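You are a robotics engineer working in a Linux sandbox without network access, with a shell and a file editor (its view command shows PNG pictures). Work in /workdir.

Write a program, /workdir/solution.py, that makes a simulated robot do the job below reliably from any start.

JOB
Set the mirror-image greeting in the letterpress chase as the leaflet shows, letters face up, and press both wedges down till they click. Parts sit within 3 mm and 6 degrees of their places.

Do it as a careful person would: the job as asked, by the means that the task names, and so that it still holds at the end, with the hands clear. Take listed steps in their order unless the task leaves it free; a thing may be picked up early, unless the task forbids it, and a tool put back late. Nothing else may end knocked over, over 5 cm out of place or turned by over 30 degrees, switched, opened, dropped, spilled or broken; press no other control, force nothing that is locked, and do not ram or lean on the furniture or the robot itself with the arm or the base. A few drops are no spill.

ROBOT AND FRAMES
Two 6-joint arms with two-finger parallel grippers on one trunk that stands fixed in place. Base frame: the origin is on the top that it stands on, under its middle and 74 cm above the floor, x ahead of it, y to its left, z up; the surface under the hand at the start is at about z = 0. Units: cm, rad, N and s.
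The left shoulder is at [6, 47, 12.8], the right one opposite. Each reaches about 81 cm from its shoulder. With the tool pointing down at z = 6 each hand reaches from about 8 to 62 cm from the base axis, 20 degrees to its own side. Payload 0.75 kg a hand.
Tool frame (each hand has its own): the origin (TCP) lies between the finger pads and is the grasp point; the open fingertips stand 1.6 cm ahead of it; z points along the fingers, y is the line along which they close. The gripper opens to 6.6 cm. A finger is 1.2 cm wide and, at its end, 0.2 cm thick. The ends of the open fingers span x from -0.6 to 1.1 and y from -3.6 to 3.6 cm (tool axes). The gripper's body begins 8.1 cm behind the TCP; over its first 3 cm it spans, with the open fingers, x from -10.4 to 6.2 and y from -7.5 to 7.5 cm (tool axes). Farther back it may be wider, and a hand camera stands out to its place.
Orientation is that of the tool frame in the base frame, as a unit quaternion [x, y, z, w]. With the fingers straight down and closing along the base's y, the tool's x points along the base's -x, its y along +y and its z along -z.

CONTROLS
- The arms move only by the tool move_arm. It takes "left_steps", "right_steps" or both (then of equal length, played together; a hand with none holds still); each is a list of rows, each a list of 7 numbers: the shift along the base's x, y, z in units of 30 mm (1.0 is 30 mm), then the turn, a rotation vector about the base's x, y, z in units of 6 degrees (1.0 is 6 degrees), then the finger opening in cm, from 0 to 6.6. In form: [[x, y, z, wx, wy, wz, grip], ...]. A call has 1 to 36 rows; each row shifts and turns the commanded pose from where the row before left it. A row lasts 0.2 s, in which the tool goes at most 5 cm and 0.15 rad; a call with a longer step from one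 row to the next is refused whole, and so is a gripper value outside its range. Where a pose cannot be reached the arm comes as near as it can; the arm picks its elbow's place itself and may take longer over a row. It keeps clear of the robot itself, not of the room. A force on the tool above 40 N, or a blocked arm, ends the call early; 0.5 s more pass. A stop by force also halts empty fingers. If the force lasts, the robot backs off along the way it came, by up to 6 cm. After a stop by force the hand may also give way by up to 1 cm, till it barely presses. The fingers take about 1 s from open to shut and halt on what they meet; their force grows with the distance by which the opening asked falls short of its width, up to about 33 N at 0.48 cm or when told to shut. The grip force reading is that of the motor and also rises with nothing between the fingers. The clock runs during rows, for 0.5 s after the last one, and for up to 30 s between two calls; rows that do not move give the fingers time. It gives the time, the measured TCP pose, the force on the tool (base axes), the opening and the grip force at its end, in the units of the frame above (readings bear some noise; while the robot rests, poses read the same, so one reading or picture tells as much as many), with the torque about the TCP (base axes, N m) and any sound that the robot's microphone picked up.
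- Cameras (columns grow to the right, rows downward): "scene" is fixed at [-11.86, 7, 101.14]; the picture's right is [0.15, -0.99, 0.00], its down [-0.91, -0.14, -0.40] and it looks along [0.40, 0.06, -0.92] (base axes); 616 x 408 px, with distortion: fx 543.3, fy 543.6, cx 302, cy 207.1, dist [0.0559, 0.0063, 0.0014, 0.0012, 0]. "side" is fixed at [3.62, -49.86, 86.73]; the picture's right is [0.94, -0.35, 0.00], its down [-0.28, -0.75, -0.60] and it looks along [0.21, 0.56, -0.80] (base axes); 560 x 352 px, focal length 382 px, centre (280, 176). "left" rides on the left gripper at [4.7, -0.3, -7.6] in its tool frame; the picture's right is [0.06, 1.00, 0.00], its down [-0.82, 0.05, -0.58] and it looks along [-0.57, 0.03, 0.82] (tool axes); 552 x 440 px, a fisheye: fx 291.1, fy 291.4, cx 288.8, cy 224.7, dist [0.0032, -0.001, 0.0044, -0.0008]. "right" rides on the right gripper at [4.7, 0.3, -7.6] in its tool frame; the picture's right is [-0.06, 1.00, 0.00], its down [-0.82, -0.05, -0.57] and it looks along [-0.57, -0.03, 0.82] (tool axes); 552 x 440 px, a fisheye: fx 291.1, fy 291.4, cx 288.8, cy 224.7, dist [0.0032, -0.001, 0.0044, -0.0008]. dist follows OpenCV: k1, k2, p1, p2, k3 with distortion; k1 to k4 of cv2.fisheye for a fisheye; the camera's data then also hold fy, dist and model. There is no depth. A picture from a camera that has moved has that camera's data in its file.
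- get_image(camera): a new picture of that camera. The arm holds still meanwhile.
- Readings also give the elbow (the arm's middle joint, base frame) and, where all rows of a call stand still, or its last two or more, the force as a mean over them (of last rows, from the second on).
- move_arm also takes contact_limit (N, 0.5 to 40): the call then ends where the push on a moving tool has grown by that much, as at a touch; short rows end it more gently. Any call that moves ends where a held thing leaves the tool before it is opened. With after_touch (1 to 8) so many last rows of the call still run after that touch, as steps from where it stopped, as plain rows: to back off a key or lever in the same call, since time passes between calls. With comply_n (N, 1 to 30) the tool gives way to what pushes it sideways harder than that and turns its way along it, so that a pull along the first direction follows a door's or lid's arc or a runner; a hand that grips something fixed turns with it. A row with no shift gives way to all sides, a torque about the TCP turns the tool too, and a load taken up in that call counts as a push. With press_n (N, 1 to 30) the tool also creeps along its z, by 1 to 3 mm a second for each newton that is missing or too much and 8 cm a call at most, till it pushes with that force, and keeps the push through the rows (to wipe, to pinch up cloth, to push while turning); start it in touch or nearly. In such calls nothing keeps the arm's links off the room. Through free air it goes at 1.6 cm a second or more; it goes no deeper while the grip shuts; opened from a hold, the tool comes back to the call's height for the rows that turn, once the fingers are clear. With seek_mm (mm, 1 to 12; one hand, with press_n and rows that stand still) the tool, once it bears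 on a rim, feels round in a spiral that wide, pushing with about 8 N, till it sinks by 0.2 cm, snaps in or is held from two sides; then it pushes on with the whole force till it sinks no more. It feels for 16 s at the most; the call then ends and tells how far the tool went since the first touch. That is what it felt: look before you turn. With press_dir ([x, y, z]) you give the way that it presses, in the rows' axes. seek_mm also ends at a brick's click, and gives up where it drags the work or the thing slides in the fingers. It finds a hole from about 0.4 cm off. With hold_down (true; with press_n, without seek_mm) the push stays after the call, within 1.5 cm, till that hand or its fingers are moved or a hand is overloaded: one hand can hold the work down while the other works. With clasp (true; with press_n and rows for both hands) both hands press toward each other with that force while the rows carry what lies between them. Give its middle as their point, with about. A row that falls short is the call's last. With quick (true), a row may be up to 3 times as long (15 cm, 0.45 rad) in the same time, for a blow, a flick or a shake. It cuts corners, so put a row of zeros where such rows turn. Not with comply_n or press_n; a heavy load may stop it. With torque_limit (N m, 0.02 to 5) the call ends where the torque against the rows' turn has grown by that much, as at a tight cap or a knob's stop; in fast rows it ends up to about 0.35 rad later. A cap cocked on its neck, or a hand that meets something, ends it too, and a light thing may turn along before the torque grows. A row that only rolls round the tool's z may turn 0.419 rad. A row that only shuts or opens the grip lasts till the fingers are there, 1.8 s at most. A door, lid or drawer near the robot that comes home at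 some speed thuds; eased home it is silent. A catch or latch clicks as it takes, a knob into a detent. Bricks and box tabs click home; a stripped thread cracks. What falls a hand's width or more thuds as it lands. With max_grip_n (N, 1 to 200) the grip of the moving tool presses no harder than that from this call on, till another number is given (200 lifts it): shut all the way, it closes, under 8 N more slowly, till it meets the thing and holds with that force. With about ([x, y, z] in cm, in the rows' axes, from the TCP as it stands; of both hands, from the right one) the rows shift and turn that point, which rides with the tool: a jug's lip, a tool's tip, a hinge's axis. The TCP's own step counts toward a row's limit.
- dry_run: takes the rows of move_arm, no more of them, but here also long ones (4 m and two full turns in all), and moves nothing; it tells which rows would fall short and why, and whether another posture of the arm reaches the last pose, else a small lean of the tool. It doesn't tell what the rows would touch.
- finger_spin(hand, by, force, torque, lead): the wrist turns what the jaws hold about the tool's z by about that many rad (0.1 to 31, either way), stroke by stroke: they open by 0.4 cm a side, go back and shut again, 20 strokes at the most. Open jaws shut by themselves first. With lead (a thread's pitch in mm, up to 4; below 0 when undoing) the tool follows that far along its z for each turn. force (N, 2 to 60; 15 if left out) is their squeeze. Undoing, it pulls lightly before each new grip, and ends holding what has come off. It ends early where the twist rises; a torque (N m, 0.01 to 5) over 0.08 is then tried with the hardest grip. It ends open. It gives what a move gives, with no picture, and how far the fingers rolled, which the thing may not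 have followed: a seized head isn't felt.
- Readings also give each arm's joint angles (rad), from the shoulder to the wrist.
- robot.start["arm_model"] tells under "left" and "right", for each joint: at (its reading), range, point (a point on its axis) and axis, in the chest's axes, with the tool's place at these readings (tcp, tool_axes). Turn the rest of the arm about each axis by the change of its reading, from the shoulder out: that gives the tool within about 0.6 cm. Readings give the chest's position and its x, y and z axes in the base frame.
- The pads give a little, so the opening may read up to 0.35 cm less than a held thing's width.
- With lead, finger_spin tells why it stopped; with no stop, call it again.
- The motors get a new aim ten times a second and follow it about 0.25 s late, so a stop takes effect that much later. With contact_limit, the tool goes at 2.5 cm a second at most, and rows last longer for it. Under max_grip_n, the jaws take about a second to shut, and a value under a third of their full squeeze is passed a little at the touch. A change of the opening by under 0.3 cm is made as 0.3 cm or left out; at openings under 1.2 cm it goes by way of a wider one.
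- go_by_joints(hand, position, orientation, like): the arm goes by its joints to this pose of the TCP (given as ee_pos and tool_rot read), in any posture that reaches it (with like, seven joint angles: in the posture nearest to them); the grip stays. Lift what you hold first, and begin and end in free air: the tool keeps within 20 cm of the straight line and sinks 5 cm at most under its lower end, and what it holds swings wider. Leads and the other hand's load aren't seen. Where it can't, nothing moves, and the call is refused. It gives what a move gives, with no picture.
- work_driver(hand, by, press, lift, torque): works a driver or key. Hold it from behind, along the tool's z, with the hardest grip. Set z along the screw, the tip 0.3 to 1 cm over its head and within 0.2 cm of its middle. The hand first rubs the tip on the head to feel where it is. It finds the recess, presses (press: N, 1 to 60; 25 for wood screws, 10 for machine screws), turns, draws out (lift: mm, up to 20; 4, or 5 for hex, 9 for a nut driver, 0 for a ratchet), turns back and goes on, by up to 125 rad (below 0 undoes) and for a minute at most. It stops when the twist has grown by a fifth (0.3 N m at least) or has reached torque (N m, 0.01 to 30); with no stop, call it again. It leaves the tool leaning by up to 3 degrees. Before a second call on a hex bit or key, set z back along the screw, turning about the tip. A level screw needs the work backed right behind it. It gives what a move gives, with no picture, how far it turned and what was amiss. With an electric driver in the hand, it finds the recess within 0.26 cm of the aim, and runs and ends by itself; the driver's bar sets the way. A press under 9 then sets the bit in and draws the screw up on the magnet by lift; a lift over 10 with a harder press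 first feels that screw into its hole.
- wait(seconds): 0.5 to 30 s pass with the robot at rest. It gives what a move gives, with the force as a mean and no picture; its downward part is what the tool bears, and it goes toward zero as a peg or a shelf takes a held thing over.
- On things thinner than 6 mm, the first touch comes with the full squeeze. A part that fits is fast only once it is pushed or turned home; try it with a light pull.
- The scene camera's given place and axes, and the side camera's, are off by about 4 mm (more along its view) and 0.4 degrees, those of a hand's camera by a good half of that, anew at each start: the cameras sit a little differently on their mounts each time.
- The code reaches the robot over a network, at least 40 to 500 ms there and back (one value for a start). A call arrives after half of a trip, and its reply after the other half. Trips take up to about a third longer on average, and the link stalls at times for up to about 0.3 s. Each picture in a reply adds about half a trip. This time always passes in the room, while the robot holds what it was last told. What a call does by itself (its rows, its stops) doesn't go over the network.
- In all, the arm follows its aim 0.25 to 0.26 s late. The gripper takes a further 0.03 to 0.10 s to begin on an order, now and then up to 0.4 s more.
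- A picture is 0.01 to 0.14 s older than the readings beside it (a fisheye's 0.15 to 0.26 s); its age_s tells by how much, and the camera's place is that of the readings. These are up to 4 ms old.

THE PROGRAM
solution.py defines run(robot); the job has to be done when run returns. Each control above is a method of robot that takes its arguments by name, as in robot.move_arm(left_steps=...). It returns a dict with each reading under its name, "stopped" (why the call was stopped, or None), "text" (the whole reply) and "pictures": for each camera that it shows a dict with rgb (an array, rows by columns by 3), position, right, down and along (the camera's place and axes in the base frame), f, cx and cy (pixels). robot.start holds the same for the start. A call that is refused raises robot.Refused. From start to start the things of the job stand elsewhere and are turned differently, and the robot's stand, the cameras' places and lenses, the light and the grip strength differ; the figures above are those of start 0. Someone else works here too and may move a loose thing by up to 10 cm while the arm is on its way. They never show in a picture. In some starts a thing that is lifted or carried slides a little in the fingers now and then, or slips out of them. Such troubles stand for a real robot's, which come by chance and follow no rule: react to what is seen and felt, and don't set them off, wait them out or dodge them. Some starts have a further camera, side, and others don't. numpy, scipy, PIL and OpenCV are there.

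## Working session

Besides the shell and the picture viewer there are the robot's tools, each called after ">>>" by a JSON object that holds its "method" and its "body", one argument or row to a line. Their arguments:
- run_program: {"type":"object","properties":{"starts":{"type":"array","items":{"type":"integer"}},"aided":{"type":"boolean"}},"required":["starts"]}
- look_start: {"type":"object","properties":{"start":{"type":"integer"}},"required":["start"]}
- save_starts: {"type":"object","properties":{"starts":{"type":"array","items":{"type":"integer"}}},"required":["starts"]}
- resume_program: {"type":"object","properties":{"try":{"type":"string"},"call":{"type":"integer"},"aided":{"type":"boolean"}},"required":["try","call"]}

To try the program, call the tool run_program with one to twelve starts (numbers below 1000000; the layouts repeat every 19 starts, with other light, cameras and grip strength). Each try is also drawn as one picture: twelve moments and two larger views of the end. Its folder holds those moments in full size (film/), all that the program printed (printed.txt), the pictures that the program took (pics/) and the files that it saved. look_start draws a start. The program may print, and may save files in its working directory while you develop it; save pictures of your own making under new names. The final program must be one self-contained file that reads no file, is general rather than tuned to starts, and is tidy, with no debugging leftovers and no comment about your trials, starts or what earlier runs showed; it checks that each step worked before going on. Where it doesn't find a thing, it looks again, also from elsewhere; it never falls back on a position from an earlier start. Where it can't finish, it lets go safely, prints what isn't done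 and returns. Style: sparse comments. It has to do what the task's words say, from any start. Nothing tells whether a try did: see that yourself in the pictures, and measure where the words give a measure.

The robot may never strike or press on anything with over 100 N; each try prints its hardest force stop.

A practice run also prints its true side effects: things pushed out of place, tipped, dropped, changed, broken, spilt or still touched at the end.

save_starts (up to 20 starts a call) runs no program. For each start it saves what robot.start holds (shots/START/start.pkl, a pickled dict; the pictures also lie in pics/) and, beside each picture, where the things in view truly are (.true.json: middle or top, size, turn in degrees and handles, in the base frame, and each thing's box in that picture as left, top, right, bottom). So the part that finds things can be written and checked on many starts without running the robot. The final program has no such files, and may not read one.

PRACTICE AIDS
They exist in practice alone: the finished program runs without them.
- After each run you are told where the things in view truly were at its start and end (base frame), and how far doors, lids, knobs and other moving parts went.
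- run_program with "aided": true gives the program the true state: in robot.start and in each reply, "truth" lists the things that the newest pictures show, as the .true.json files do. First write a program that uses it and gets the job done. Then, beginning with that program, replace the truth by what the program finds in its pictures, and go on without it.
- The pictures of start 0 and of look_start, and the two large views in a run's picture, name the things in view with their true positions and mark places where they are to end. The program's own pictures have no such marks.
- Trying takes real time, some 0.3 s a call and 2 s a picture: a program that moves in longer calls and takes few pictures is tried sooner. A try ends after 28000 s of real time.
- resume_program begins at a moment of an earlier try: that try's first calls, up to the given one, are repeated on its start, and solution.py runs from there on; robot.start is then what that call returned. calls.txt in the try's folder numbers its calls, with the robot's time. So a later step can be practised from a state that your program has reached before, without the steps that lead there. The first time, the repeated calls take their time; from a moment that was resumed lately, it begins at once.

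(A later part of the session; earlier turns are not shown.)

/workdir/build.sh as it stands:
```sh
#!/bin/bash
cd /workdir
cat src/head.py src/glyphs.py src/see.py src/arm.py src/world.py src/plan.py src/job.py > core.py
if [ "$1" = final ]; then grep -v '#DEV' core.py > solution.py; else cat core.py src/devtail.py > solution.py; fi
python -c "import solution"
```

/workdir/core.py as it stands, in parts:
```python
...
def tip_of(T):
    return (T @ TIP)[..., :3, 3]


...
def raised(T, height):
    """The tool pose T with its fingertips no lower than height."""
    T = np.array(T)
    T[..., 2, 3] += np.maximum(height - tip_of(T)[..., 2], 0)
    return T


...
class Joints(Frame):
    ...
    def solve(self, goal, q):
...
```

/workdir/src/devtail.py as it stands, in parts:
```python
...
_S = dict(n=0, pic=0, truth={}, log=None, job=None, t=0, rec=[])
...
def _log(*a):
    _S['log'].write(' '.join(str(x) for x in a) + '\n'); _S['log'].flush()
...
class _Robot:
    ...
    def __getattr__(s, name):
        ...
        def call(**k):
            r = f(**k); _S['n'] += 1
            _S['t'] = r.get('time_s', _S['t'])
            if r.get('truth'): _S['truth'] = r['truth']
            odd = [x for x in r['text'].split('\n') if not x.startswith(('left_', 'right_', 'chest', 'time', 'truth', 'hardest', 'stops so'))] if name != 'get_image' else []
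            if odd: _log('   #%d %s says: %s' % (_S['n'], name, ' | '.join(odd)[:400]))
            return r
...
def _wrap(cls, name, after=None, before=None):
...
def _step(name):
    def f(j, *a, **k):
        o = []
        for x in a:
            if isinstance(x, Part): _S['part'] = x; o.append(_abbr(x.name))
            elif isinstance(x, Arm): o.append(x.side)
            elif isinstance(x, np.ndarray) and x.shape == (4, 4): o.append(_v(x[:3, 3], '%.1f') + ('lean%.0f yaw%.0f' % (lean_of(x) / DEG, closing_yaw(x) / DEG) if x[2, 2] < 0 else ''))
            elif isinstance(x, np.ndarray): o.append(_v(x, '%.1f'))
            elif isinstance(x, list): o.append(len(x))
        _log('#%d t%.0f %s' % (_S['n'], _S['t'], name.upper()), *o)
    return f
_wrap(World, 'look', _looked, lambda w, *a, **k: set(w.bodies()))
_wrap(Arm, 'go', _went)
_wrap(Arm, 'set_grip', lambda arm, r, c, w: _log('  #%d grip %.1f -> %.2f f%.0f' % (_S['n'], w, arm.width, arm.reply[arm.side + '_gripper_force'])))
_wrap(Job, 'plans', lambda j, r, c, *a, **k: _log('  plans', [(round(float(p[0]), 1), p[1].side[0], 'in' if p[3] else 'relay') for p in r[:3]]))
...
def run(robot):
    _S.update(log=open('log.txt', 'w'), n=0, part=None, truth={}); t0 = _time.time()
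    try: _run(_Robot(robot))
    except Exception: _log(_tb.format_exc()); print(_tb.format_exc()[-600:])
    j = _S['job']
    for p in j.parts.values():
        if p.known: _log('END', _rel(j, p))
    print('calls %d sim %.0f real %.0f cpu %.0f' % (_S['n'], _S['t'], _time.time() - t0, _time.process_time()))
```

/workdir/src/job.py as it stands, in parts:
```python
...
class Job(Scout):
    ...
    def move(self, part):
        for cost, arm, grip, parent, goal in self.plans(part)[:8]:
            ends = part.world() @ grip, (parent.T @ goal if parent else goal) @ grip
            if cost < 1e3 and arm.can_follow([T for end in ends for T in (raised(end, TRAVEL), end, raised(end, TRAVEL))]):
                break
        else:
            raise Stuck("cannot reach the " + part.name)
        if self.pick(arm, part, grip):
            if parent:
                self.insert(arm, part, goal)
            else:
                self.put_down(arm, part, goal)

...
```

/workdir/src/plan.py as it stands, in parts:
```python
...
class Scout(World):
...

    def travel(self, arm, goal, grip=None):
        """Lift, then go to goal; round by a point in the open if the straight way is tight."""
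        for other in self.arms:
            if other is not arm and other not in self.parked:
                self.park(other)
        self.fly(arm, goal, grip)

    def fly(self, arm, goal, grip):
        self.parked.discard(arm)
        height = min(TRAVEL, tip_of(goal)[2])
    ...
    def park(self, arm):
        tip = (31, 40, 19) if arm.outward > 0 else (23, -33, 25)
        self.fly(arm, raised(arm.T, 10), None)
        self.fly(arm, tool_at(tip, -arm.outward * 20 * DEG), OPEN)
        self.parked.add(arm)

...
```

View /workdir/tmp/a.png

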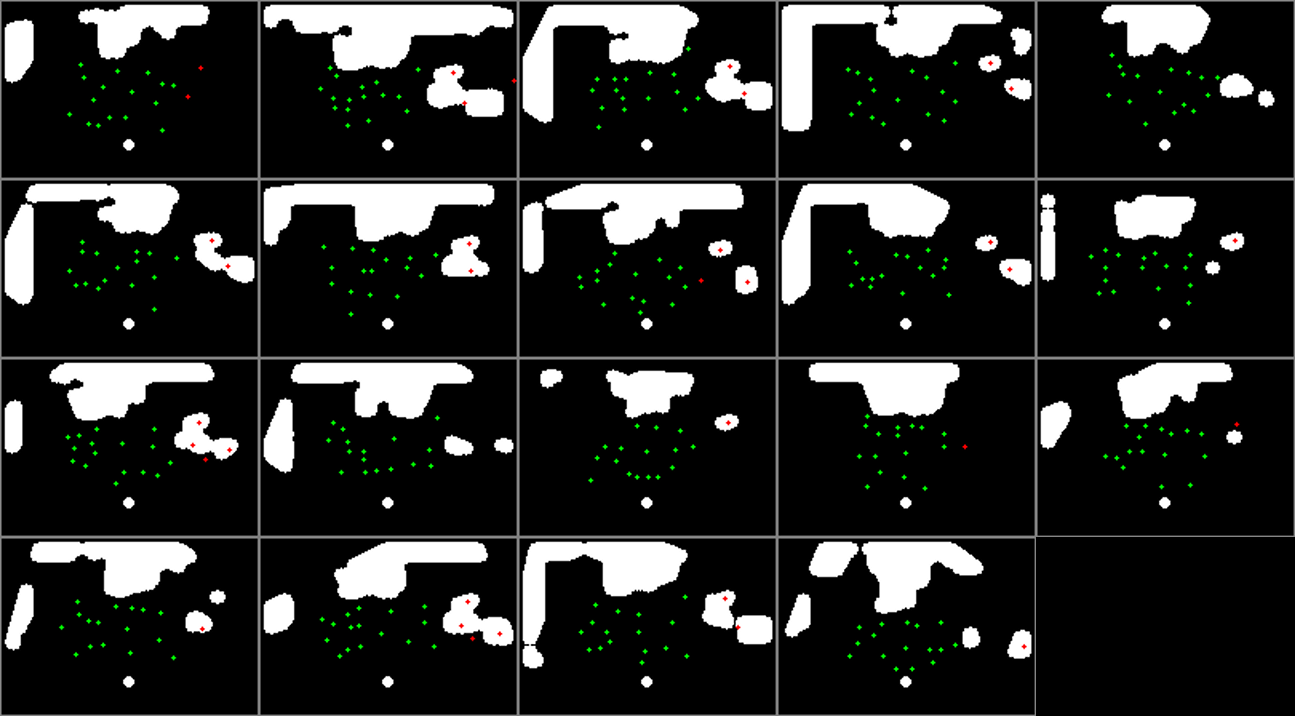

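>>> {"method": "run_program", "body": {
  "starts": [0],
  "aided": true
}}

```text
start 0: the program ran to its end; ended at 289 s after 236 calls; force stops 0; side effects: none; picture: runs/004_start0/film.png
truly, at the start (base frame, cm): letterpress chase middle [33.0, -1.2, 1.0], turned -95.0 degrees; type letter k block middle [42.8, 28.1, 1.2], turned -162.0 degrees; type letter n block middle [50.6, 30.7, 1.2], turned 90.0 degrees; type letter a block middle [19.4, 37.4, 1.2], turned -25.0 degrees; type letter h block middle [17.7, 12.8, 1.2], turned -48.0 degrees; type letter t block middle [36.7, 16.2, 1.2], turned -40.0 degrees; heart ornament middle [12.7, 19.9, 1.2], turned 39.0 degrees; type letter u block middle [13.1, 25.7, 1.2], turned -13.0 degrees; type letter o block middle [28.6, 22.3, 1.2], turned -144.0 degrees; type letter y block middle [46.7, 7.7, 1.2], turned -7.0 degrees; flower ornament middle [45.7, -11.1, 1.2], turned -171.0 degrees; long spacing bar middle [9.6, -20.2, 0.8], turned -107.0 degrees; long spacing bar middle [38.3, -20.3, 0.8], turned -137.0 degrees; short spacing bar middle [37.1, -27.7, 0.8], turned -177.0 degrees; long locking wedge middle [26.7, -16.8, 1.1], turned 20.0 degrees; short locking wedge middle [17.0, 2.3, 1.1], turned -48.0 degrees
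truly, at the end (base frame, cm): letterpress chase middle [33.0, -1.2, 1.0], turned -95.0 degrees; type letter k block middle [37.9, 5.2, 2.0], turned -95.0 degrees; type letter n block middle [37.6, 2.6, 2.0], turned -95.0 degrees; type letter a block middle [37.5, 0.2, 2.0], turned -95.0 degrees; type letter h block middle [37.3, -2.3, 2.0], turned 85.0 degrees; type letter t block middle [37.1, -4.6, 2.0], turned -95.0 degrees; heart ornament middle [12.7, 19.9, 1.2], turned 39.0 degrees; type letter u block middle [13.1, 25.7, 1.2], turned -13.0 degrees; type letter o block middle [28.6, 22.3, 1.2], turned -144.0 degrees; flower ornament middle [45.7, -11.1, 1.2], turned -171.0 degrees; long spacing bar middle [9.6, -20.2, 0.8], turned -107.0 degrees; long spacing bar middle [38.3, -20.3, 0.8], turned -137.0 degrees; short spacing bar middle [37.1, -27.7, 0.8], turned -177.0 degrees; long locking wedge middle [26.7, -16.8, 1.1], turned 20.0 degrees; short locking wedge middle [17.0, 2.3, 1.1], turned -48.0 degrees; type leaflet middle [61.6, -3.0, 13.3], turned -94.0 degrees
Not done: cannot reach the first long bar
calls 236 sim 287 real 248 cpu 25
```

```bash
cd /workdir; sed -n 1,135p runs/004_start0/log.txt | cut -c1-170; tail -22 runs/004_start0/log.txt | cut -c1-200 | head -12
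```

```text
#0 t0 OVERVIEW
#0 t0 PARK left
   #1 move_arm says: left joints allow a turn about the tool's z of: [3.491, -2.443]
  #1 go l (35.5 28.1 19.8) miss(-0.05 0.04 0.01) (0.1 0.1 -0.0) w6.59 F(-6 4 -4)
   #2 move_arm says: left joints allow a turn about the tool's z of: [2.967, -3.142]
  #2 go l (31.0 40.0 19.0) miss(0.24 -0.19 0.07) (-0.5 0.1 -0.0) w6.59 F(9 -3 3)
#2 t3 PARK right
   #3 move_arm says: right joints allow a turn about the tool's z of: [2.094, -4.014]
  #3 go r (34.4 -5.4 19.5) miss(0.01 0.00 -0.02) (0.0 0.0 0.0) w6.59 F(3 4 3)
   #4 move_arm says: right joints allow a turn about the tool's z of: [2.618, -3.316]
  #4 go r (23.0 -33.0 25.0) miss(0.03 0.29 0.89) (0.8 0.3 -0.3) w6.59 F(7 5 4)
#5 t6 INSPECT (33.0 -1.1 0.0) right
   #6 move_arm says: right joints allow a turn about the tool's z of: [2.967, -2.967]
  #6 go r (30.9 -4.6 17.0) miss(-0.27 -0.40 -0.22) (-0.3 0.6 0.0) w6.59 F(-8 -15 -6)
  #7 look r ch:280/0.82 +Y,w2,fl
#7 t10 INSPECT (32.9 -1.2 0.0) right
   #8 move_arm says: right joints allow a turn about the tool's z of: [1.571, -4.363]
  #8 go r (30.9 -4.7 14.0) miss(0.12 0.23 -0.64) (-0.8 -1.0 -0.1) w6.59 F(11 17 2)
  #9 look r ch:253/0.88 +w1
#9 t14 INSPECT (32.8 -1.4 0.0) right
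   #10 move_arm says: right joints allow a turn about the tool's z of: [4.014, -1.92]
  #10 go r (30.8 -4.9 12.0) miss(-0.10 -0.02 0.92) (-0.1 2.0 -0.2) w6.59 F(-3 -6 -0)
  #11 look r ch:240/0.97
#11 t19 INSPECT (32.8 -1.4 0.0) left
#11 t19 PARK right
   #12 move_arm says: right joints allow a turn about the tool's z of: [4.014, -1.92]
  #12 go r (30.6 -4.8 12.9) miss(-0.06 -0.14 -0.01) (-0.1 0.1 -0.1) w6.59 F(-3 -5 -1)
   #13 move_arm says: right joints allow a turn about the tool's z of: [2.618, -3.316]
  #13 go r (23.0 -33.0 25.0) miss(0.19 -0.07 0.31) (0.8 -0.9 0.4) w6.59 F(6 5 5)
   #14 move_arm says: left joints allow a turn about the tool's z of: [2.967, -2.967]
  #14 go l (29.0 5.6 17.0) miss(0.02 0.59 -0.17) (0.3 0.1 -0.0) w6.59 F(-5 9 -2)
  #15 look l ch:278/0.97
#15 t27 INSPECT (33.1 -1.5 -0.0) left
   #16 move_arm says: left joints allow a turn about the tool's z of: [4.363, -1.571]
  #16 go l (31.2 2.0 14.0) miss(-0.13 -0.29 -0.15) (0.6 -1.1 -0.2) w6.59 F(-9 15 -5)
  #17 look l ch:251/1.00 +O
#17 t31 INSPECT (33.2 -1.6 -0.0) left
   #18 move_arm says: left joints allow a turn about the tool's z of: [1.92, -4.014]
  #18 go l (31.2 1.9 12.0) miss(-0.07 0.17 -0.14) (-0.3 1.7 0.2) w6.59 F(-10 14 -5)
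  #19 look l ch:234/0.92 +H
#19 t37 FIND 15
#19 t37 INSPECT (36.9 16.1 1.2)
   #20 move_arm says: left joints allow a turn about the tool's z of: [2.094, -4.014]
  #20 go l (36.9 16.1 11.0) miss(-0.15 -0.06 -0.30) (0.4 0.8 -0.1) w6.59 F(11 -11 0)
  #21 look l ch:203/0.98 +T
#21 t39 INSPECT (43.1 28.0 1.2)
   #22 move_arm says: left joints allow a turn about the tool's z of: [2.094, -3.84]
  #22 go l (43.1 28.0 11.0) miss(-0.14 -0.03 -0.10) (-0.4 -0.2 -0.0) w6.59 F(9 -4 -1)
  #23 look l ch:63/0.92 +K,N
#23 t41 INSPECT (19.8 37.5 1.2)
   #24 move_arm says: left joints allow a turn about the tool's z of: [2.443, -3.491]
  #24 go l (23.0 35.2 11.0) miss(0.27 -0.12 0.39) (-1.0 -0.5 -0.1) w6.59 F(6 -5 -1)
  #25 look l ch:19/0.68 w2:30/0.63 +A
#25 t44 INSPECT (13.4 25.8 1.2)
   #26 move_arm says: left joints allow a turn about the tool's z of: [2.269, -3.665]
  #26 go l (14.7 22.0 11.0) miss(0.10 0.57 0.00) (-0.0 0.6 0.1) w6.59 F(-1 8 -0)
  #27 look l +U,he
#27 t47 INSPECT (9.4 -20.0 1.2)
   #28 move_arm says: left joints allow a turn about the tool's z of: [2.094, -3.84]
  #28 go l (22.5 26.8 11.0) miss(-0.45 -0.30 -0.03) (0.1 0.5 -0.2) w6.59 F(4 -10 0)
   #29 move_arm says: left joints allow a turn about the tool's z of: [2.618, -3.316]
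  #29 go l (9.0 -12.0 11.0) miss(-0.20 0.06 -0.55) (0.2 0.3 -0.1) w6.59 F(-2 16 -2)
  #30 look l +b1
#30 t52 INSPECT (38.0 -20.3 1.2)
#30 t52 PARK left
   #31 move_arm says: left joints allow a turn about the tool's z of: [2.618, -3.316]
  #31 go l (8.9 -12.0 10.4) miss(-0.08 -0.01 0.01) (-0.2 -0.0 0.0) w6.59 F(-3 14 -1)
   #32 move_arm says: left joints allow a turn about the tool's z of: [2.967, -2.967]
  #32 go l (29.8 26.2 16.8) miss(0.28 -0.12 0.09) (-0.2 0.0 -0.1) w6.59 F(8 -7 1)
   #33 move_arm says: left joints allow a turn about the tool's z of: [2.967, -3.142]
  #33 go l (31.0 40.0 19.0) miss(-0.30 -0.06 0.18) (-0.0 -0.2 0.1) w6.59 F(8 -3 2)
   #34 move_arm says: right joints allow a turn about the tool's z of: [2.618, -3.316]
  #34 go r (38.0 -20.3 11.0) miss(-0.32 -0.48 -0.20) (-0.2 0.4 0.0) w6.59 F(-8 -7 -1)
  #35 look r ch:47/0.94 w1:16/0.62 +b2,b3
#35 t61 FIND 1
  plans [(1.3, 'l', 'in'), (1.3, 'l', 'in'), (1.5, 'l', 'in')]
   #36 dry_run says: every row is in reach
#36 t61 PICK left K (-0.4 0.0 2.9)lean0 yaw180
#36 t61 PARK right
   #37 move_arm says: right joints allow a turn about the tool's z of: [2.618, -3.316]
  #37 go r (37.7 -20.7 10.9) miss(-0.05 -0.01 0.04) (0.0 0.0 -0.1) w6.59 F(-7 -7 -0)
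   #38 move_arm says: right joints allow a turn about the tool's z of: [2.618, -3.316]
  #38 go r (23.0 -33.0 25.0) miss(-0.13 0.09 0.56) (0.3 -0.3 -0.2) w6.59 F(5 4 3)
   #39 move_arm says: left joints allow a turn about the tool's z of: [3.665, -2.269]
  #39 go l (43.2 27.7 6.5) miss(-0.17 -0.46 -0.05) (0.4 -0.1 -0.4) w5.00 F(-9 4 -1)
  #40 look l K:64/0.94 tip-in-part(0.24 -0.34 6.41) lean0.5
   #41 move_arm says: left joints allow a turn about the tool's z of: [3.665, -2.269]
  #41 go l (43.2 27.7 3.1) miss(0.14 0.13 -0.08) (-0.3 -0.4 -0.2) w5.00 F(2 0 5)
  #42 look l K:74/0.92 tip-in-part(-0.09 0.18 2.99) lean0.5
   #43 move_arm says: left joints allow a turn about the tool's z of: [3.665, -2.269]
  #43 go l (43.2 27.7 1.4) miss(-0.13 0.08 0.00) (0.4 -0.2 0.6) w5.00 F(1 -1 4)
   #44 move_arm says: left joints allow a turn about the tool's z of: [3.665, -2.269]
  #44 go l (43.2 27.7 1.4) miss(0.07 -0.04 -0.05) (-0.2 0.2 -0.4) w5.00 F(0 -0 2)
  #45 look l K:74/0.88 tip-in-part(0.06 0.04 1.30) lean0.3
   #46 move_arm says: left joints allow a turn about the tool's z of: [3.665, -2.269]
  #46 grip 0.0 -> 2.88 f33
   #47 move_arm says: left joints allow a turn about the tool's z of: [3.665, -2.269]
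  #47 go l (43.2 27.6 6.5) miss(-0.03 -0.16 -0.97) (0.7 1.3 -0.2) w2.88 F(2 -0 -6)
  #48 look l K:59/0.85 tip-in-part(0.05 -0.00 1.29) lean1.4
#48 t76 INSERT left K (-6.9 4.4 0.8)
   #49 move_arm says: left joints allow a turn about the tool's z of: [3.665, -2.269]
  #49 go l (43.0 27.7 6.5) miss(-0.00 -0.07 0.12) (-0.0 -0.0 -0.0) w2.88 F(2 0 -7)
   #50 move_arm says: left joints allow a turn about the tool's z of: [5.411, -0.524]
  #50 go l (37.6 4.4 6.5) miss(-0.25 0.03 0.42) (1.0 -0.3 -0.4) w2.88 F(-11 14 -2)
  #51 look l ch:113/0.85 K:59/0.81 K est(0.12 -0.33 4.80) y-0.4 t1.1 true(0.18 -0.38 4.70) y0 t3 tip-in-part(0.05 -0.00 1.28) lean1.6
   #52 move_arm says: left joints allow a turn about the tool's z of: [5.411, -0.524]
  #52 go l (37.6 4.4 4.8) miss(0.18 -0.01 -0.01) (-0.2 0.2 0.0) w2.88 F(1 -2 4)
   #53 move_arm says: left joints allow a turn about the tool's z of: [5.411, -0.524]
  #53 go l (37.6 4.4 4.8) miss(-0.05 0.01 -0.32) (0.1 0.2 0.3) w2.88 F(8 -11 1)
   #54 move_arm says: left joints allow a turn about the tool's z of: [5.411, -0.524]
  #54 go l (37.6 4.4 4.8) miss(-0.25 -0.07 -0.21) (0.7 0.4 -0.5) w2.88 F(8 -11 -3)
  #55 look l ch:88/0.84 K:58/0.81 K est(0.20 -0.46 2.48) y-0.4 t0.5 true(0.29 -0.47 2.40) y0 t2 tip-in-part(0.05 -0.00 1.28) lean1.8
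   #56 move_arm says: left joints allow a turn about the tool's z of: [5.411, -0.524]
  #56 go l (37.6 4.4 4.5) miss(-0.02 0.14 0.36) (-0.2 -0.2 0.2) w2.88 F(5 -6 -2)
   #57 move_arm says: left joints allow a turn about the tool's z of: [5.411, -0.524]
  #57 go l (37.6 4.4 4.5) miss(-0.03 0.09 0.19) (-0.2 0.0 0.0) w2.88 F(5 -6 2)
   #58 move_arm says: left joints allow a turn about the tool's z of: [5.411, -0.524]
  #58 go l (37.6 4.4 4.5) miss(0.12 -0.12 0.17) (-0.2 -0.1 0.2) w2.88 F(-8 12 -1)
  #59 look l ch:89/0.84 K:58/0.81 K est(0.60 -0.55 2.55) y0.2 t0.4 true(0.59 -0.54 2.50) y1 t2 tip-in-part(0.05 -0.00 1.28) lean2.0
   #60 move_arm says: left joints allow a turn about the tool's z of: [5.411, -0.524]
  #60 go l (37.6 4.4 2.2) miss(0.07 -0.06 -0.04) (-0.1 -0.1 -0.3) w2.88 F(4 -3 10)
  #61 look l ch:54/0.76 K:59/0.81 K est(0.54 -0.46 0.05) y-0.5 t0.3 true(0.59 -0.54 0.00) y0 t2 tip-in-part(0.04 -0.00 1.28) lean1.9
   #62 move_arm says: left joints allow a turn about the tool's z of: [5.411, -0.524]
  #62 go l (38.2 5.0 2.2) miss(0.39 -0.47 -0.02) (0.1 0.5 -0.4) w2.88 F(-10 10 3)
   #63 move_arm says: left joints allow a turn about the tool's z of: [5.411, -0.524]
  #63 go l (38.2 5.0 2.2) miss(0.14 -0.14 -0.04) (0.2 0.2 -0.4) w2.88 F(2 -5 4)
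   #64 move_arm says: left joints allow a turn about the tool's z of: [5.411, -0.524]
  #64 go l (38.2 5.0 2.2) miss(0.14 -0.11 -0.05) (-0.2 -0.1 -0.2) w2.88 F(7 -14 2)
  #65 look l ch:56/0.84 K:59/0.80 K est(0.07 -0.01 0.06) y-0.3 t0.3 true(0.05 -0.09 0.00) y0 t2 tip-in-part(0.03 -0.01 1.27) lean1.6
#65 t94 RELEASE left
   #66 move_arm says: left joints allow a turn about the tool's z of: [5.411, -0.524]
  #66 grip 4.4 -> 4.39 f0
   #67 move_arm says: left joints allow a turn about the tool's z of: [5.411, -0.524]
  #67 go l (38.0 4.9 6.5) miss(-1.07 0.76 -0.86) (1.0 0.2 1.7) w4.39 F(2 -2 -6)
  #68 look l ch:113/0.93 K:68/0.93 K est(0.05 -0.05 0.00) y-0.2 t0.0 true(0.05 -0.09 0.00) y0 t0
#228 t287 FIND 1
  plans [(1.4, 'r', 'in'), (1.6, 'r', 'in'), (2.2, 'r', 'in')]
   #229 dry_run says: right hand would fall short: row 12, 13, 14, 15, 16, 17, 18 (row 12: the arm would meet the other arm; short by 1.1 cm and 0.0 rad; no clear posture reaches the last pose from he
   #230 dry_run says: right hand would fall short: row 13, 14, 15, 16, 17, 18 (row 13: the arm would meet the other arm; short by 1.6 cm and 0.017 rad; no clear posture reaches the last pose from here
   #231 dry_run says: right hand would fall short: row 12, 13, 14, 15, 16, 17, 18 (row 12: the arm would meet the other arm; short by 5.5 cm and 0.489 rad; no clear posture reaches the last pose from 
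   #232 dry_run says: right hand would fall short: row 12, 13, 14, 15, 16, 17, 18 (row 12: the arm would meet the other arm; short by 1.8 cm and 0.157 rad; no clear posture reaches the last pose from 
   #233 dry_run says: right hand would fall short: row 12, 13, 14, 15, 16, 17, 18 (row 12: the arm would meet the other arm; short by 2.7 cm and 0.017 rad; no clear posture reaches the last pose from 
   #234 dry_run says: right hand would fall short: row 12, 13, 14, 15, 16, 17, 18 (row 12: the arm would meet the other arm; short by 6.1 cm and 0.559 rad; no clear posture reaches the last pose from 
   #235 dry_run says: right hand would fall short: row 12, 13, 14, 15, 16, 17, 18 (row 12: the arm would meet the other arm; short by 3.1 cm and 0.017 rad; no clear posture reaches the last pose from 
   #236 dry_run says: right hand would fall short: row 12, 13, 14, 15, 16, 17, 18 (row 12: the arm would meet the other arm; short by 9.6 cm and 1.728 rad; no clear posture reaches the last pose from 
END K est(-0.02 -0.04 -0.00) y0.1 t0.0 true(0.05 -0.09 0.00) y0 t0
END N est(-0.00 -0.13 0.00) y0.0 t0.0 true(0.07 -0.16 0.00) y0 t0
```

```bash
cd /workdir; python - <<'E'
s=open('src/devtail.py').read()
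s=s.replace("'hardest', 'stops so'))","'hardest', 'stops so', 'left joints', 'right joints', 'every row'))")
s=s.replace("_wrap(Arm, 'go', _went)","_wrap(Arm, 'go', _went)\n_wrap(Arm, 'send', lambda a, r, c, rows, *x, **k: _S['rec'].append((_S['n'], a.side, a.joints.solve(a.command, a.joints.q), a.joints.q, np.r_[a.reply[a.side + '_contact_force'], a.reply[a.side + '_ft_torque']], tip_of(a.T), len(rows), a.held is not None, _S.get('step'))))")
s=s.replace("        _log('#%d t%.0f %s'","        _S['step'] = name\n        _log('#%d t%.0f %s'")
s=s.replace("    j = _S['job']\n    for p","    j = _S['job']; _pickle.dump(_S['rec'], open('rec.pkl', 'wb'))\n    for p")
s=s.replace("n=0, part=None,","n=0, rec=[], part=None,")
open('src/devtail.py','w').write(s)
s=open('src/plan.py').read()
s=s.replace('''    def travel(self, arm, goal, grip=None):
        """Lift, then go to goal; round by a point in the open if the straight way is tight."""
        for other in self.arms:
            if other is not arm and other not in self.parked:
                self.park(other)
        self.fly(arm, goal, grip)

    def fly(self, arm, goal, grip):
''','''    def make_way(self, arm):
        for other in self.arms:
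            if other is not arm and other not in self.parked:
                self.park(other)

    def travel(self, arm, goal, grip=None):
        self.make_way(arm)
        self.fly(arm, goal, grip)

    def fly(self, arm, goal, grip):
        """Lift, then go to goal; round by a point in the open if the straight way is tight."""
''')
s=s.replace("        self.fly(arm, raised(arm.T, 10), None)\n","")
open('src/plan.py','w').write(s)
s=open('src/job.py').read()
s=s.replace("            if cost < 1e3 and arm.can_follow","            self.make_way(arm)\n            if cost < 1e3 and arm.can_follow")
open('src/job.py','w').write(s)
E
./build.sh
```

```text
(no output)
```

>>> {"method": "run_program", "body": {
  "starts": [0,9],
  "aided": true
}}

```text
start 0: the program ran to its end; ended at 1082 s after 883 calls; force stops 3, the hardest at 53 N; side effects: fair side rack was pushed out of place; fair card rack was pushed out of place; picture: runs/005_start0/film.png
truly, at the start (base frame, cm): letterpress chase middle [33.0, -1.2, 1.0], turned -95.0 degrees; type letter k block middle [42.8, 28.1, 1.2], turned -162.0 degrees; type letter n block middle [50.6, 30.7, 1.2], turned 90.0 degrees; type letter a block middle [19.4, 37.4, 1.2], turned -25.0 degrees; type letter h block middle [17.7, 12.8, 1.2], turned -48.0 degrees; type letter t block middle [36.7, 16.2, 1.2], turned -40.0 degrees; heart ornament middle [12.7, 19.9, 1.2], turned 39.0 degrees; type letter u block middle [13.1, 25.7, 1.2], turned -13.0 degrees; type letter o block middle [28.6, 22.3, 1.2], turned -144.0 degrees; type letter y block middle [46.7, 7.7, 1.2], turned -7.0 degrees; flower ornament middle [45.7, -11.1, 1.2], turned -171.0 degrees; long spacing bar middle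 [9.6, -20.2, 0.8], turned -107.0 degrees; long spacing bar middle [38.3, -20.3, 0.8], turned -137.0 degrees; short spacing bar middle [37.1, -27.7, 0.8], turned -177.0 degrees; long locking wedge middle [26.7, -16.8, 1.1], turned 20.0 degrees; short locking wedge middle [17.0, 2.3, 1.1], turned -48.0 degrees
truly, at the end (base frame, cm): letterpress chase middle [32.9, -0.4, 1.0], turned -99.0 degrees; type letter k block middle [38.2, 5.6, 2.0], turned -98.0 degrees; type letter n block middle [37.7, 3.0, 2.0], turned -97.0 degrees; type letter a block middle [37.5, 0.6, 2.0], turned -98.0 degrees; type letter h block middle [37.0, -1.7, 2.1], turned -65.0 degrees; type letter t block middle [36.7, -4.1, 2.0], turned -99.0 degrees; heart ornament middle [31.0, 6.0, 2.0], turned -60.0 degrees; type letter u block middle [13.1, 25.7, 1.2], turned -13.0 degrees; type letter o block middle [28.6, 22.3, 1.2], turned -144.0 degrees; type letter y block middle [46.7, 7.7, 1.2], turned -7.0 degrees; flower ornament middle [47.0, -10.7, 1.2], turned -170.0 degrees; long spacing bar middle [-4.0, -28.8, 0.8], turned -32.0 degrees; long spacing bar middle [33.8, 0.6, 1.6], turned -98.0 degrees; short spacing bar middle [54.0, -36.1, 0.8], turned -122.0 degrees; long locking wedge middle [14.1, -6.5, 1.1], turned 38.0 degrees; short locking wedge middle [17.0, 2.3, 1.1], turned -48.0 degrees
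Not done: could not find: heart
calls 883 sim 1082 real 951 cpu 122

start 9: the program ran to its end; ended at 718 s after 613 calls; force stops 0; side effects: fair card pink tipped; fair card pink was pushed out of place; fair card rack was pushed out of place; picture: runs/005_start9/film.png
truly, at the start (base frame, cm): letterpress chase middle [22.1, 4.9, 1.0], turned -71.0 degrees; type letter k block middle [43.8, 29.7, 1.2], turned 90.0 degrees; type letter n block middle [42.8, 46.0, 1.2], turned -94.0 degrees; type letter a block middle [19.9, 41.2, 1.2], turned -156.0 degrees; type letter h block middle [27.5, 37.5, 1.2], turned -85.0 degrees; type letter t block middle [35.5, -12.4, 1.2], turned -29.0 degrees; heart ornament middle [46.8, 37.5, 1.2], turned 16.0 degrees; type letter u block middle [35.5, 14.9, 1.2], turned -149.0 degrees; type letter o block middle [35.9, 37.2, 1.2], turned -147.0 degrees; type letter y block middle [41.0, 13.6, 1.2], turned -43.0 degrees; flower ornament middle [20.7, 32.5, 1.2], turned -154.0 degrees; long spacing bar middle [13.6, -14.4, 0.8], turned 170.0 degrees; long spacing bar middle [36.4, -0.4, 0.8], turned -91.0 degrees; short spacing bar middle [43.7, -15.5, 0.8], turned 109.0 degrees; long locking wedge middle [44.2, 6.4, 1.1], turned 54.0 degrees; short locking wedge middle [24.7, -15.1, 1.1], turned 72.0 degrees
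truly, at the end (base frame, cm): letterpress chase middle [21.3, 9.1, 1.0], turned -72.0 degrees; type letter k block middle [23.4, 16.9, 2.0], turned -72.0 degrees; type letter n block middle [24.2, 14.5, 2.0], turned -72.0 degrees; type letter a block middle [24.9, 12.1, 2.0], turned -72.0 degrees; type letter h block middle [25.7, 9.8, 2.0], turned -72.0 degrees; type letter t block middle [23.6, 3.8, 1.8], turned 42.0 degrees; heart ornament middle [46.8, 37.5, 1.2], turned 16.0 degrees; type letter u block middle [35.5, 14.9, 1.2], turned -149.0 degrees; type letter o block middle [35.9, 37.2, 1.2], turned -147.0 degrees; type letter y block middle [41.0, 13.6, 1.2], turned -43.0 degrees; flower ornament middle [20.7, 32.5, 1.2], turned -154.0 degrees; long spacing bar middle [8.9, -9.1, 0.8], turned -129.0 degrees; long spacing bar middle [41.2, 3.5, 0.8], turned -47.0 degrees; short spacing bar middle [51.9, -9.9, 0.8], turned 89.0 degrees; long locking wedge middle [44.2, 6.4, 1.1], turned 54.0 degrees; short locking wedge middle [23.8, -2.3, 1.1], turned 128.0 degrees
Not done: could not find: T
calls 613 sim 718 real 636 cpu 90
```

```bash
cd /workdir; for s in 0 9; do echo == $s; grep -nE "LOST|says|INSERT|RELEASE|SHOVE|OVERVIEW" runs/005_start$s/log.txt | cut -c1-190 | head -34; done
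```

```text
== 0
1:#0 t0 OVERVIEW
116:#79 t112 INSERT left K (-6.9 4.4 0.8)
135:#97 t131 RELEASE left
154:#113 t153 INSERT left N (-4.3 4.4 0.8)
171:#129 t173 RELEASE left
194:#148 t197 RELEASE left
216:#167 t218 INSERT left A (-1.8 4.4 0.8)
231:#181 t232 RELEASE left
253:#200 t254 INSERT left H (0.7 4.4 0.8)
266:  #213 look l ch:121/0.88 H:54/0.69 T:17/0.12 LOST T H est(0.47 -0.43 0.07) y-0.0 t0.3 true(0.50 -0.49 0.00) y0 t1 tip-in-part(0.19 0.01 1.17) lean16.6
271:#217 t274 RELEASE left
288:  #232 look l ch:14/0.64 T:62/0.81 he:43/0.49 Y:40/0.40 LOST Y,he tip-in-part(-0.05 0.10 1.12) lean23.7
293:#236 t300 INSERT left T (3.0 4.4 0.8)
304:  #247 look l ch:50/0.82 H:46/0.07 T:31/0.90 b3:47/0.45 LOST H,b3 T est(0.40 -0.18 0.06) y0.3 t0.8 true(0.38 -0.20 0.00) y0 t0 tip-in-part(0.05 -0.00 1.26) lean24.2
309:#251 t316 RELEASE left
330:#268 t338 INSERT right b1 (-2.1 2.1 0.8)
332:  #270 look r ch:96/0.94 A:46/0.54 b1:55/0.89 LOST A b1 est(0.24 -1.38 5.39) y-0.2 t1.1 true(0.34 -1.36 5.20) y0 t1 tip-in-part(0.03 0.01 0.89) lean7.5
336:  #274 look r ch:88/0.85 N:18/0.28 b1:57/0.89 LOST N b1 est(0.33 -0.88 2.51) y0.1 t0.8 true(0.39 -0.85 2.50) y0 t1 tip-in-part(0.04 0.01 0.97) lean8.4
348:#285 t356 RELEASE right
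352:#288 t360 SHOVE b1 (0.0 1.0 0.0)
354:  #290 look r ch:103/0.68 K:20/0.30 b1:47/0.81 LOST K b1 est(0.08 -1.28 -0.00) y0.5 t0.0 true(0.03 -1.29 0.00) y1 t0
363:  #299 look r ch:71/0.76 b1:37/0.11 LOST b1
433:#347 t424 OVERVIEW
455:#364 t443 INSERT left he (-6.9 -0.2 0.8)
467:  #376 look l ch:160/0.77 he:41/0.61 Y:16/0.50 b1:36/0.58 LOST Y he est(1.14 -0.10 1.20) y0.3 t1.3 true(0.85 -0.03 1.50) y0 t2 tip-in-part(-0.15 0.09 1.05) lean1.7
470:   #379 move_arm says: stopped in row 2 (left hand): the force on the tool passed its limit at 42 N (the readings are from after the stop); the commanded pose is now the measured one
472:  #380 look l ch:153/0.74 he:40/0.15 LOST he
486:  #389 look l ch:244/0.84 T:28/0.36 LOST T
507:  #403 look l ch:232/0.51 b1:44/0.09 LOST b1
519:  #411 look r b3:24/0.54 fi:84/0.25 LOST b3
624:#481 t593 OVERVIEW
640:   #492 move_arm says: left hand out of reach, approached as far as the arm can: row 13 (row 13: the arm would meet the robot's body; short by 1.3 cm and 0.14 rad)
719:  #545 look l ch:238/0.66 b1:35/0.31 LOST b1
740:   #559 move_arm says: right hand out of reach, approached as far as the arm can: row 9 (row 9: the arm would meet the robot's body; short by 1.0 cm and 0.0 rad)
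== 9
1:#0 t0 OVERVIEW
58:#40 t66 INSERT left K (-6.9 4.4 0.8)
76:#57 t85 RELEASE left
95:#73 t101 INSERT left N (-4.3 4.4 0.8)
112:#89 t117 RELEASE left
125:   #100 move_arm says: left hand out of reach, approached as far as the arm can: row 1 (row 1: the arm would meet the robot's body; short by 0.5 cm and 0.0 rad)
127:   #101 move_arm says: left hand out of reach, approached as far as the arm can: row 1 (row 1: the arm would meet the robot's body; short by 1.3 cm and 0.0 rad)
129:   #102 move_arm says: left hand out of reach, approached as far as the arm can: row 1 (row 1: the arm would meet the robot's body; short by 0.8 cm and 0.0 rad)
131:  #103 look l A:67/0.84 fl:19/0.47 fi:83/0.63 LOST fl tip-in-part(-0.03 -0.27 2.72) lean16.2
132:   #104 move_arm says: left hand out of reach, approached as far as the arm can: row 1 (row 1: the arm would meet the robot's body; short by 1.5 cm and 0.0 rad)
134:   #105 move_arm says: left hand out of reach, approached as far as the arm can: row 1 (row 1: the arm would meet the robot's body; short by 1.5 cm and 0.0 rad)
147:   #115 move_arm says: left hand out of reach, approached as far as the arm can: row 2 (row 2: the arm would meet the robot's body; short by 0.9 cm and 0.0 rad)
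149:   #116 move_arm says: left hand out of reach, approached as far as the arm can: row 1 (row 1: the arm would meet the robot's body; short by 1.1 cm and 0.0 rad)
151:   #117 move_arm says: left hand out of reach, approached as far as the arm can: row 1 (row 1: the arm would meet the robot's body; short by 1.1 cm and 0.0 rad)
154:   #119 move_arm says: left hand out of reach, approached as far as the arm can: row 1 (row 1: the arm would meet the robot's body; short by 1.0 cm and 0.0 rad)
156:   #120 move_arm says: left hand out of reach, approached as far as the arm can: row 1 (row 1: the arm would meet the robot's body; short by 1.0 cm and 0.0 rad)
161:#123 t152 INSERT left A (-1.8 4.4 0.8)
175:  #137 look l ch:90/0.96 A:42/0.76 U:14/0.43 LOST U A est(0.35 -0.40 -0.03) y0.2 t0.1 true(0.36 -0.41 0.00) y0 t0 tip-in-part(0.01 -0.01 2.16) lean16.9
179:  #141 look l ch:95/0.93 N:53/0.53 A:37/0.70 LOST N A est(-0.07 0.00 0.19) y-0.1 t0.6 true(-0.02 0.04 0.20) y-1 t3 tip-in-part(0.01 -0.01 2.14) lean16.7
180:#141 t170 RELEASE left
200:#158 t188 INSERT left H (0.7 4.4 0.8)
217:#174 t204 RELEASE left
220:  #177 look l ch:130/0.88 K:14/0.43 H:59/0.86 LOST K H est(-0.03 -0.01 -0.00) y0.2 t0.0 true(0.02 0.01 0.00) y0 t0
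233:  #185 look r ch:70/0.91 T:63/0.00 LOST T
253:  #200 look r T:63/0.75 b1:23/0.43 b2:51/0.61 LOST b1 tip-in-part(-0.11 -0.13 1.37) lean8.2
259:#205 t237 INSERT right T (3.0 4.4 0.8)
277:  #223 look r ch:113/0.65 T:44/0.55 LOST T
360:#278 t320 OVERVIEW
378:   #290 move_arm says: left hand out of reach, approached as far as the arm can: row 11 (row 11: the arm would meet the robot's body; short by 1.4 cm and 0.122 rad)
387:  #296 look l ch:212/0.70 A:28/0.46 LOST A
411:  #312 look l ch:91/0.47 H:19/0.42 LOST H
431:  #326 look l ch:161/0.61 U:15/0.47 LOST U
434:  #328 look l ch:118/0.53 b1:12/0.33 +U LOST b1
479:  #358 look r b3:14/0.50 LOST b3
```

```bash
cd /workdir; cat > tools_mont.py <<'E'
import cv2, numpy as np, sys, glob
def mont(ims, cols, scale=1.0):
    ims=[cv2.resize(i,None,fx=scale,fy=scale,interpolation=cv2.INTER_CUBIC if scale>1 else cv2.INTER_AREA) for i in ims]
    h=max(i.shape[0] for i in ims); w=max(i.shape[1] for i in ims)
    rows=(len(ims)+cols-1)//cols
    out=np.zeros((rows*h,cols*w,3),np.uint8)
    for k,i in enumerate(ims):
        if i.ndim==2: i=np.dstack([i]*3)
        out[(k//cols)*h:(k//cols)*h+i.shape[0],(k%cols)*w:(k%cols)*w+i.shape[1]]=i
    return out
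if __name__=='__main__':
    ims=[]
    for a in sys.argv[1:]:
        if not a.isdigit(): run=a; continue
        ims.append(cv2.imread('runs/%s/v%04d.jpg'%(run,int(a)))[:430])
    cv2.imwrite('tmp/a.png',mont(ims,2,.85))
E
python tools_mont.py 005_start0 213 232 247 270 274 299 005_start9 141 223; sed -n 20,75p runs/005_start0/log.txt | grep -v " go " | cut -c1-120 | head -30;  sed -n 348,366p runs/005_start0/log.txt | cut -c1-170; sed -n 258,279p runs/005_start9/log.txt | cut -c1-170
```

```text
#12 t24 INSPECT (33.1 -1.6 -0.0) left
  #14 look l ch:249/1.00 +O
#14 t28 INSPECT (33.1 -1.6 -0.0) left
  #16 look l ch:235/0.91 +H
#16 t34 FIND 15
#16 t34 INSPECT (13.0 20.2 1.2)
  #18 look l ch:38/0.34 +U,he
#18 t37 INSPECT (19.8 37.5 1.2)
  #21 look l w2:25/0.64 +A
#21 t42 INSPECT (43.1 28.0 1.2)
  #23 look l +K
#23 t45 INSPECT (51.0 30.6 1.2)
  #25 look l +N
#25 t47 INSPECT (40.6 -18.3 1.2)
#25 t47 PARK left
  #28 look r ch:89/0.88
#28 t52 INSPECT (38.0 -20.3 1.2)
  #30 look r ch:87/0.89 +b1
#30 t54 INSPECT (36.7 -27.5 1.2)
  #32 look r ch:31/0.81 +b3
#32 t56 INSPECT (31.0 -36.1 1.2)
  #34 look r b3:59/0.63 fi:72/0.60
#34 t58 INSPECT (36.4 -41.6 1.2)
  #36 look r fi:84/0.42
#36 t60 INSPECT (36.9 -45.8 1.2)
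  #38 look r fi:84/0.50
#38 t61 INSPECT (39.8 -48.3 1.2)
  #40 look r
#40 t63 INSPECT (41.9 -41.6 1.2)
  #42 look r
#285 t356 RELEASE right
  #286 grip 2.2 -> 2.20 f0
  #287 go r (33.9 0.8 6.5) miss(0.15 -0.09 -1.03) (-1.2 0.8 0.1) w2.20 F(0 1 -8)
  #288 look r ch:107/0.85 b1:71/1.00 b1 est(0.09 -1.27 -0.00) y0.5 t0.0 true(0.03 -1.29 0.00) y1 t0
#288 t360 SHOVE b1 (0.0 1.0 0.0)
  #289 go r (32.5 0.5 5.5) miss(0.01 -0.01 0.74) (0.5 -0.3 0.2) w0.00 F(11 18 -1)
  #290 look r ch:103/0.68 K:20/0.30 b1:47/0.81 LOST K b1 est(0.08 -1.28 -0.00) y0.5 t0.0 true(0.03 -1.29 0.00) y1 t0
  #291 go r (32.4 0.5 3.6) miss(0.13 -0.02 1.00) (1.3 -0.7 -0.3) w0.00 F(3 6 3)
  #292 go r (32.4 0.5 3.6) miss(0.21 -0.24 -0.40) (-0.6 0.6 0.0) w0.00 F(-8 -13 0)
  #293 go r (32.4 0.5 3.6) miss(-0.19 0.11 0.07) (0.0 -0.3 -0.1) w0.00 F(-5 -8 -2)
  #294 look r ch:89/0.63 b1:40/0.82 b1 est(0.08 -1.28 0.00) y0.6 t0.0 true(0.03 -1.29 0.00) y1 t0
  #295 go r (32.4 0.6 1.7) miss(-0.29 -0.11 0.69) (0.9 -0.3 -0.3) w0.00 F(1 1 4)
  #296 go r (32.4 0.6 1.7) miss(0.26 -0.19 -0.61) (-0.7 0.5 0.6) w0.00 F(-2 -1 3)
  #297 go r (32.4 0.6 1.7) miss(0.18 0.14 -0.46) (-0.5 0.0 0.1) w0.00 F(-2 -3 -2)
  #298 go r (34.3 0.4 1.7) miss(-0.05 0.07 1.00) (0.5 -0.5 -0.1) w0.00 F(-10 -14 -0)
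  #299 look r ch:71/0.76 b1:37/0.11 LOST b1
  #300 go r (34.3 0.4 1.7) miss(-0.17 0.05 0.76) (1.1 -0.1 0.0) w0.00 F(2 4 14)
  #301 look r ch:68/0.74
  #302 go r (34.3 0.4 1.7) miss(-0.20 0.06 0.76) (1.3 -0.1 0.0) w0.00 F(-1 -3 17)
  #205 look r T:47/0.62 tip-in-part(-0.21 -0.00 1.16) lean9.1
#205 t237 INSERT right T (3.0 4.4 0.8)
  #206 go r (26.6 3.5 6.5) miss(0.23 0.22 0.39) (0.9 0.8 0.2) w2.88 F(-5 -14 -2)
  #207 look r ch:174/0.76 A:25/0.64 T:46/0.59 T est(0.64 -0.28 4.93) y0.2 t1.2 true(0.71 -0.18 4.90) y0 t2 tip-in-part(-0.22 -0.01 1.15) lean9.3
  #208 go r (26.5 3.5 4.6) miss(-0.10 0.38 -0.30) (0.2 -0.7 0.1) w2.88 F(1 1 4)
  #209 go r (26.5 3.5 4.6) miss(-0.05 -0.18 -0.36) (-0.6 0.1 0.4) w2.88 F(2 6 -0)
  #210 go r (26.5 3.5 4.6) miss(0.07 -0.07 -0.44) (-0.6 0.2 -0.4) w2.88 F(4 7 -4)
  #211 look r ch:151/0.74 T:45/0.60 T est(0.48 -0.61 2.28) y-0.4 t0.7 true(0.48 -0.52 2.30) y0 t1 tip-in-part(-0.23 -0.01 1.13) lean9.4
  #212 go r (26.5 3.5 4.3) miss(-0.04 0.36 0.21) (0.6 -0.3 0.0) w2.88 F(8 19 -1)
  #213 go r (26.5 3.5 4.3) miss(0.24 -0.25 -0.20) (-0.7 0.1 -0.4) w2.88 F(8 18 -2)
  #214 go r (26.5 3.5 4.3) miss(-0.12 -0.10 0.24) (0.2 0.3 0.1) w2.88 F(-3 -4 -4)
  #215 look r ch:153/0.73 T:45/0.62 T est(0.26 -0.66 2.67) y0.1 t0.4 true(0.26 -0.55 2.60) y0 t2 tip-in-part(-0.24 -0.01 1.13) lean9.5
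  #216 go r (26.5 3.5 2.0) miss(-0.13 0.47 0.75) (1.1 -0.7 0.4) w2.88 F(1 2 4)
  #217 go r (26.5 3.5 2.0) miss(0.23 0.01 -0.06) (-0.4 0.1 -0.7) w2.88 F(-2 -8 3)
  #218 go r (26.5 3.5 2.0) miss(-0.17 -0.17 -0.04) (-0.0 -0.1 0.3) w2.88 F(-3 -8 2)
  #219 look r ch:117/0.58 A:37/0.65 T:46/0.59 T est(0.22 -0.70 0.02) y0.2 t0.1 true(0.23 -0.65 0.00) y0 t1 tip-in-part(-0.23 -0.01 1.13) lean9.7
  #220 go r (26.8 4.2 2.0) miss(0.09 -0.15 -0.07) (-0.6 0.5 0.1) w2.88 F(-8 -17 5)
  #221 go r (26.8 4.2 2.0) miss(0.07 -0.15 -0.08) (-0.6 0.1 -0.1) w2.88 F(-1 -1 7)
  #222 go r (26.8 4.2 2.0) miss(0.04 -0.14 -0.10) (-0.3 0.1 -0.1) w2.88 F(-1 0 11)
  #223 look r ch:113/0.65 T:44/0.55 LOST T
#223 t254 FIND 1
#223 t254 INSPECT (26.6 3.9 0.8)
```

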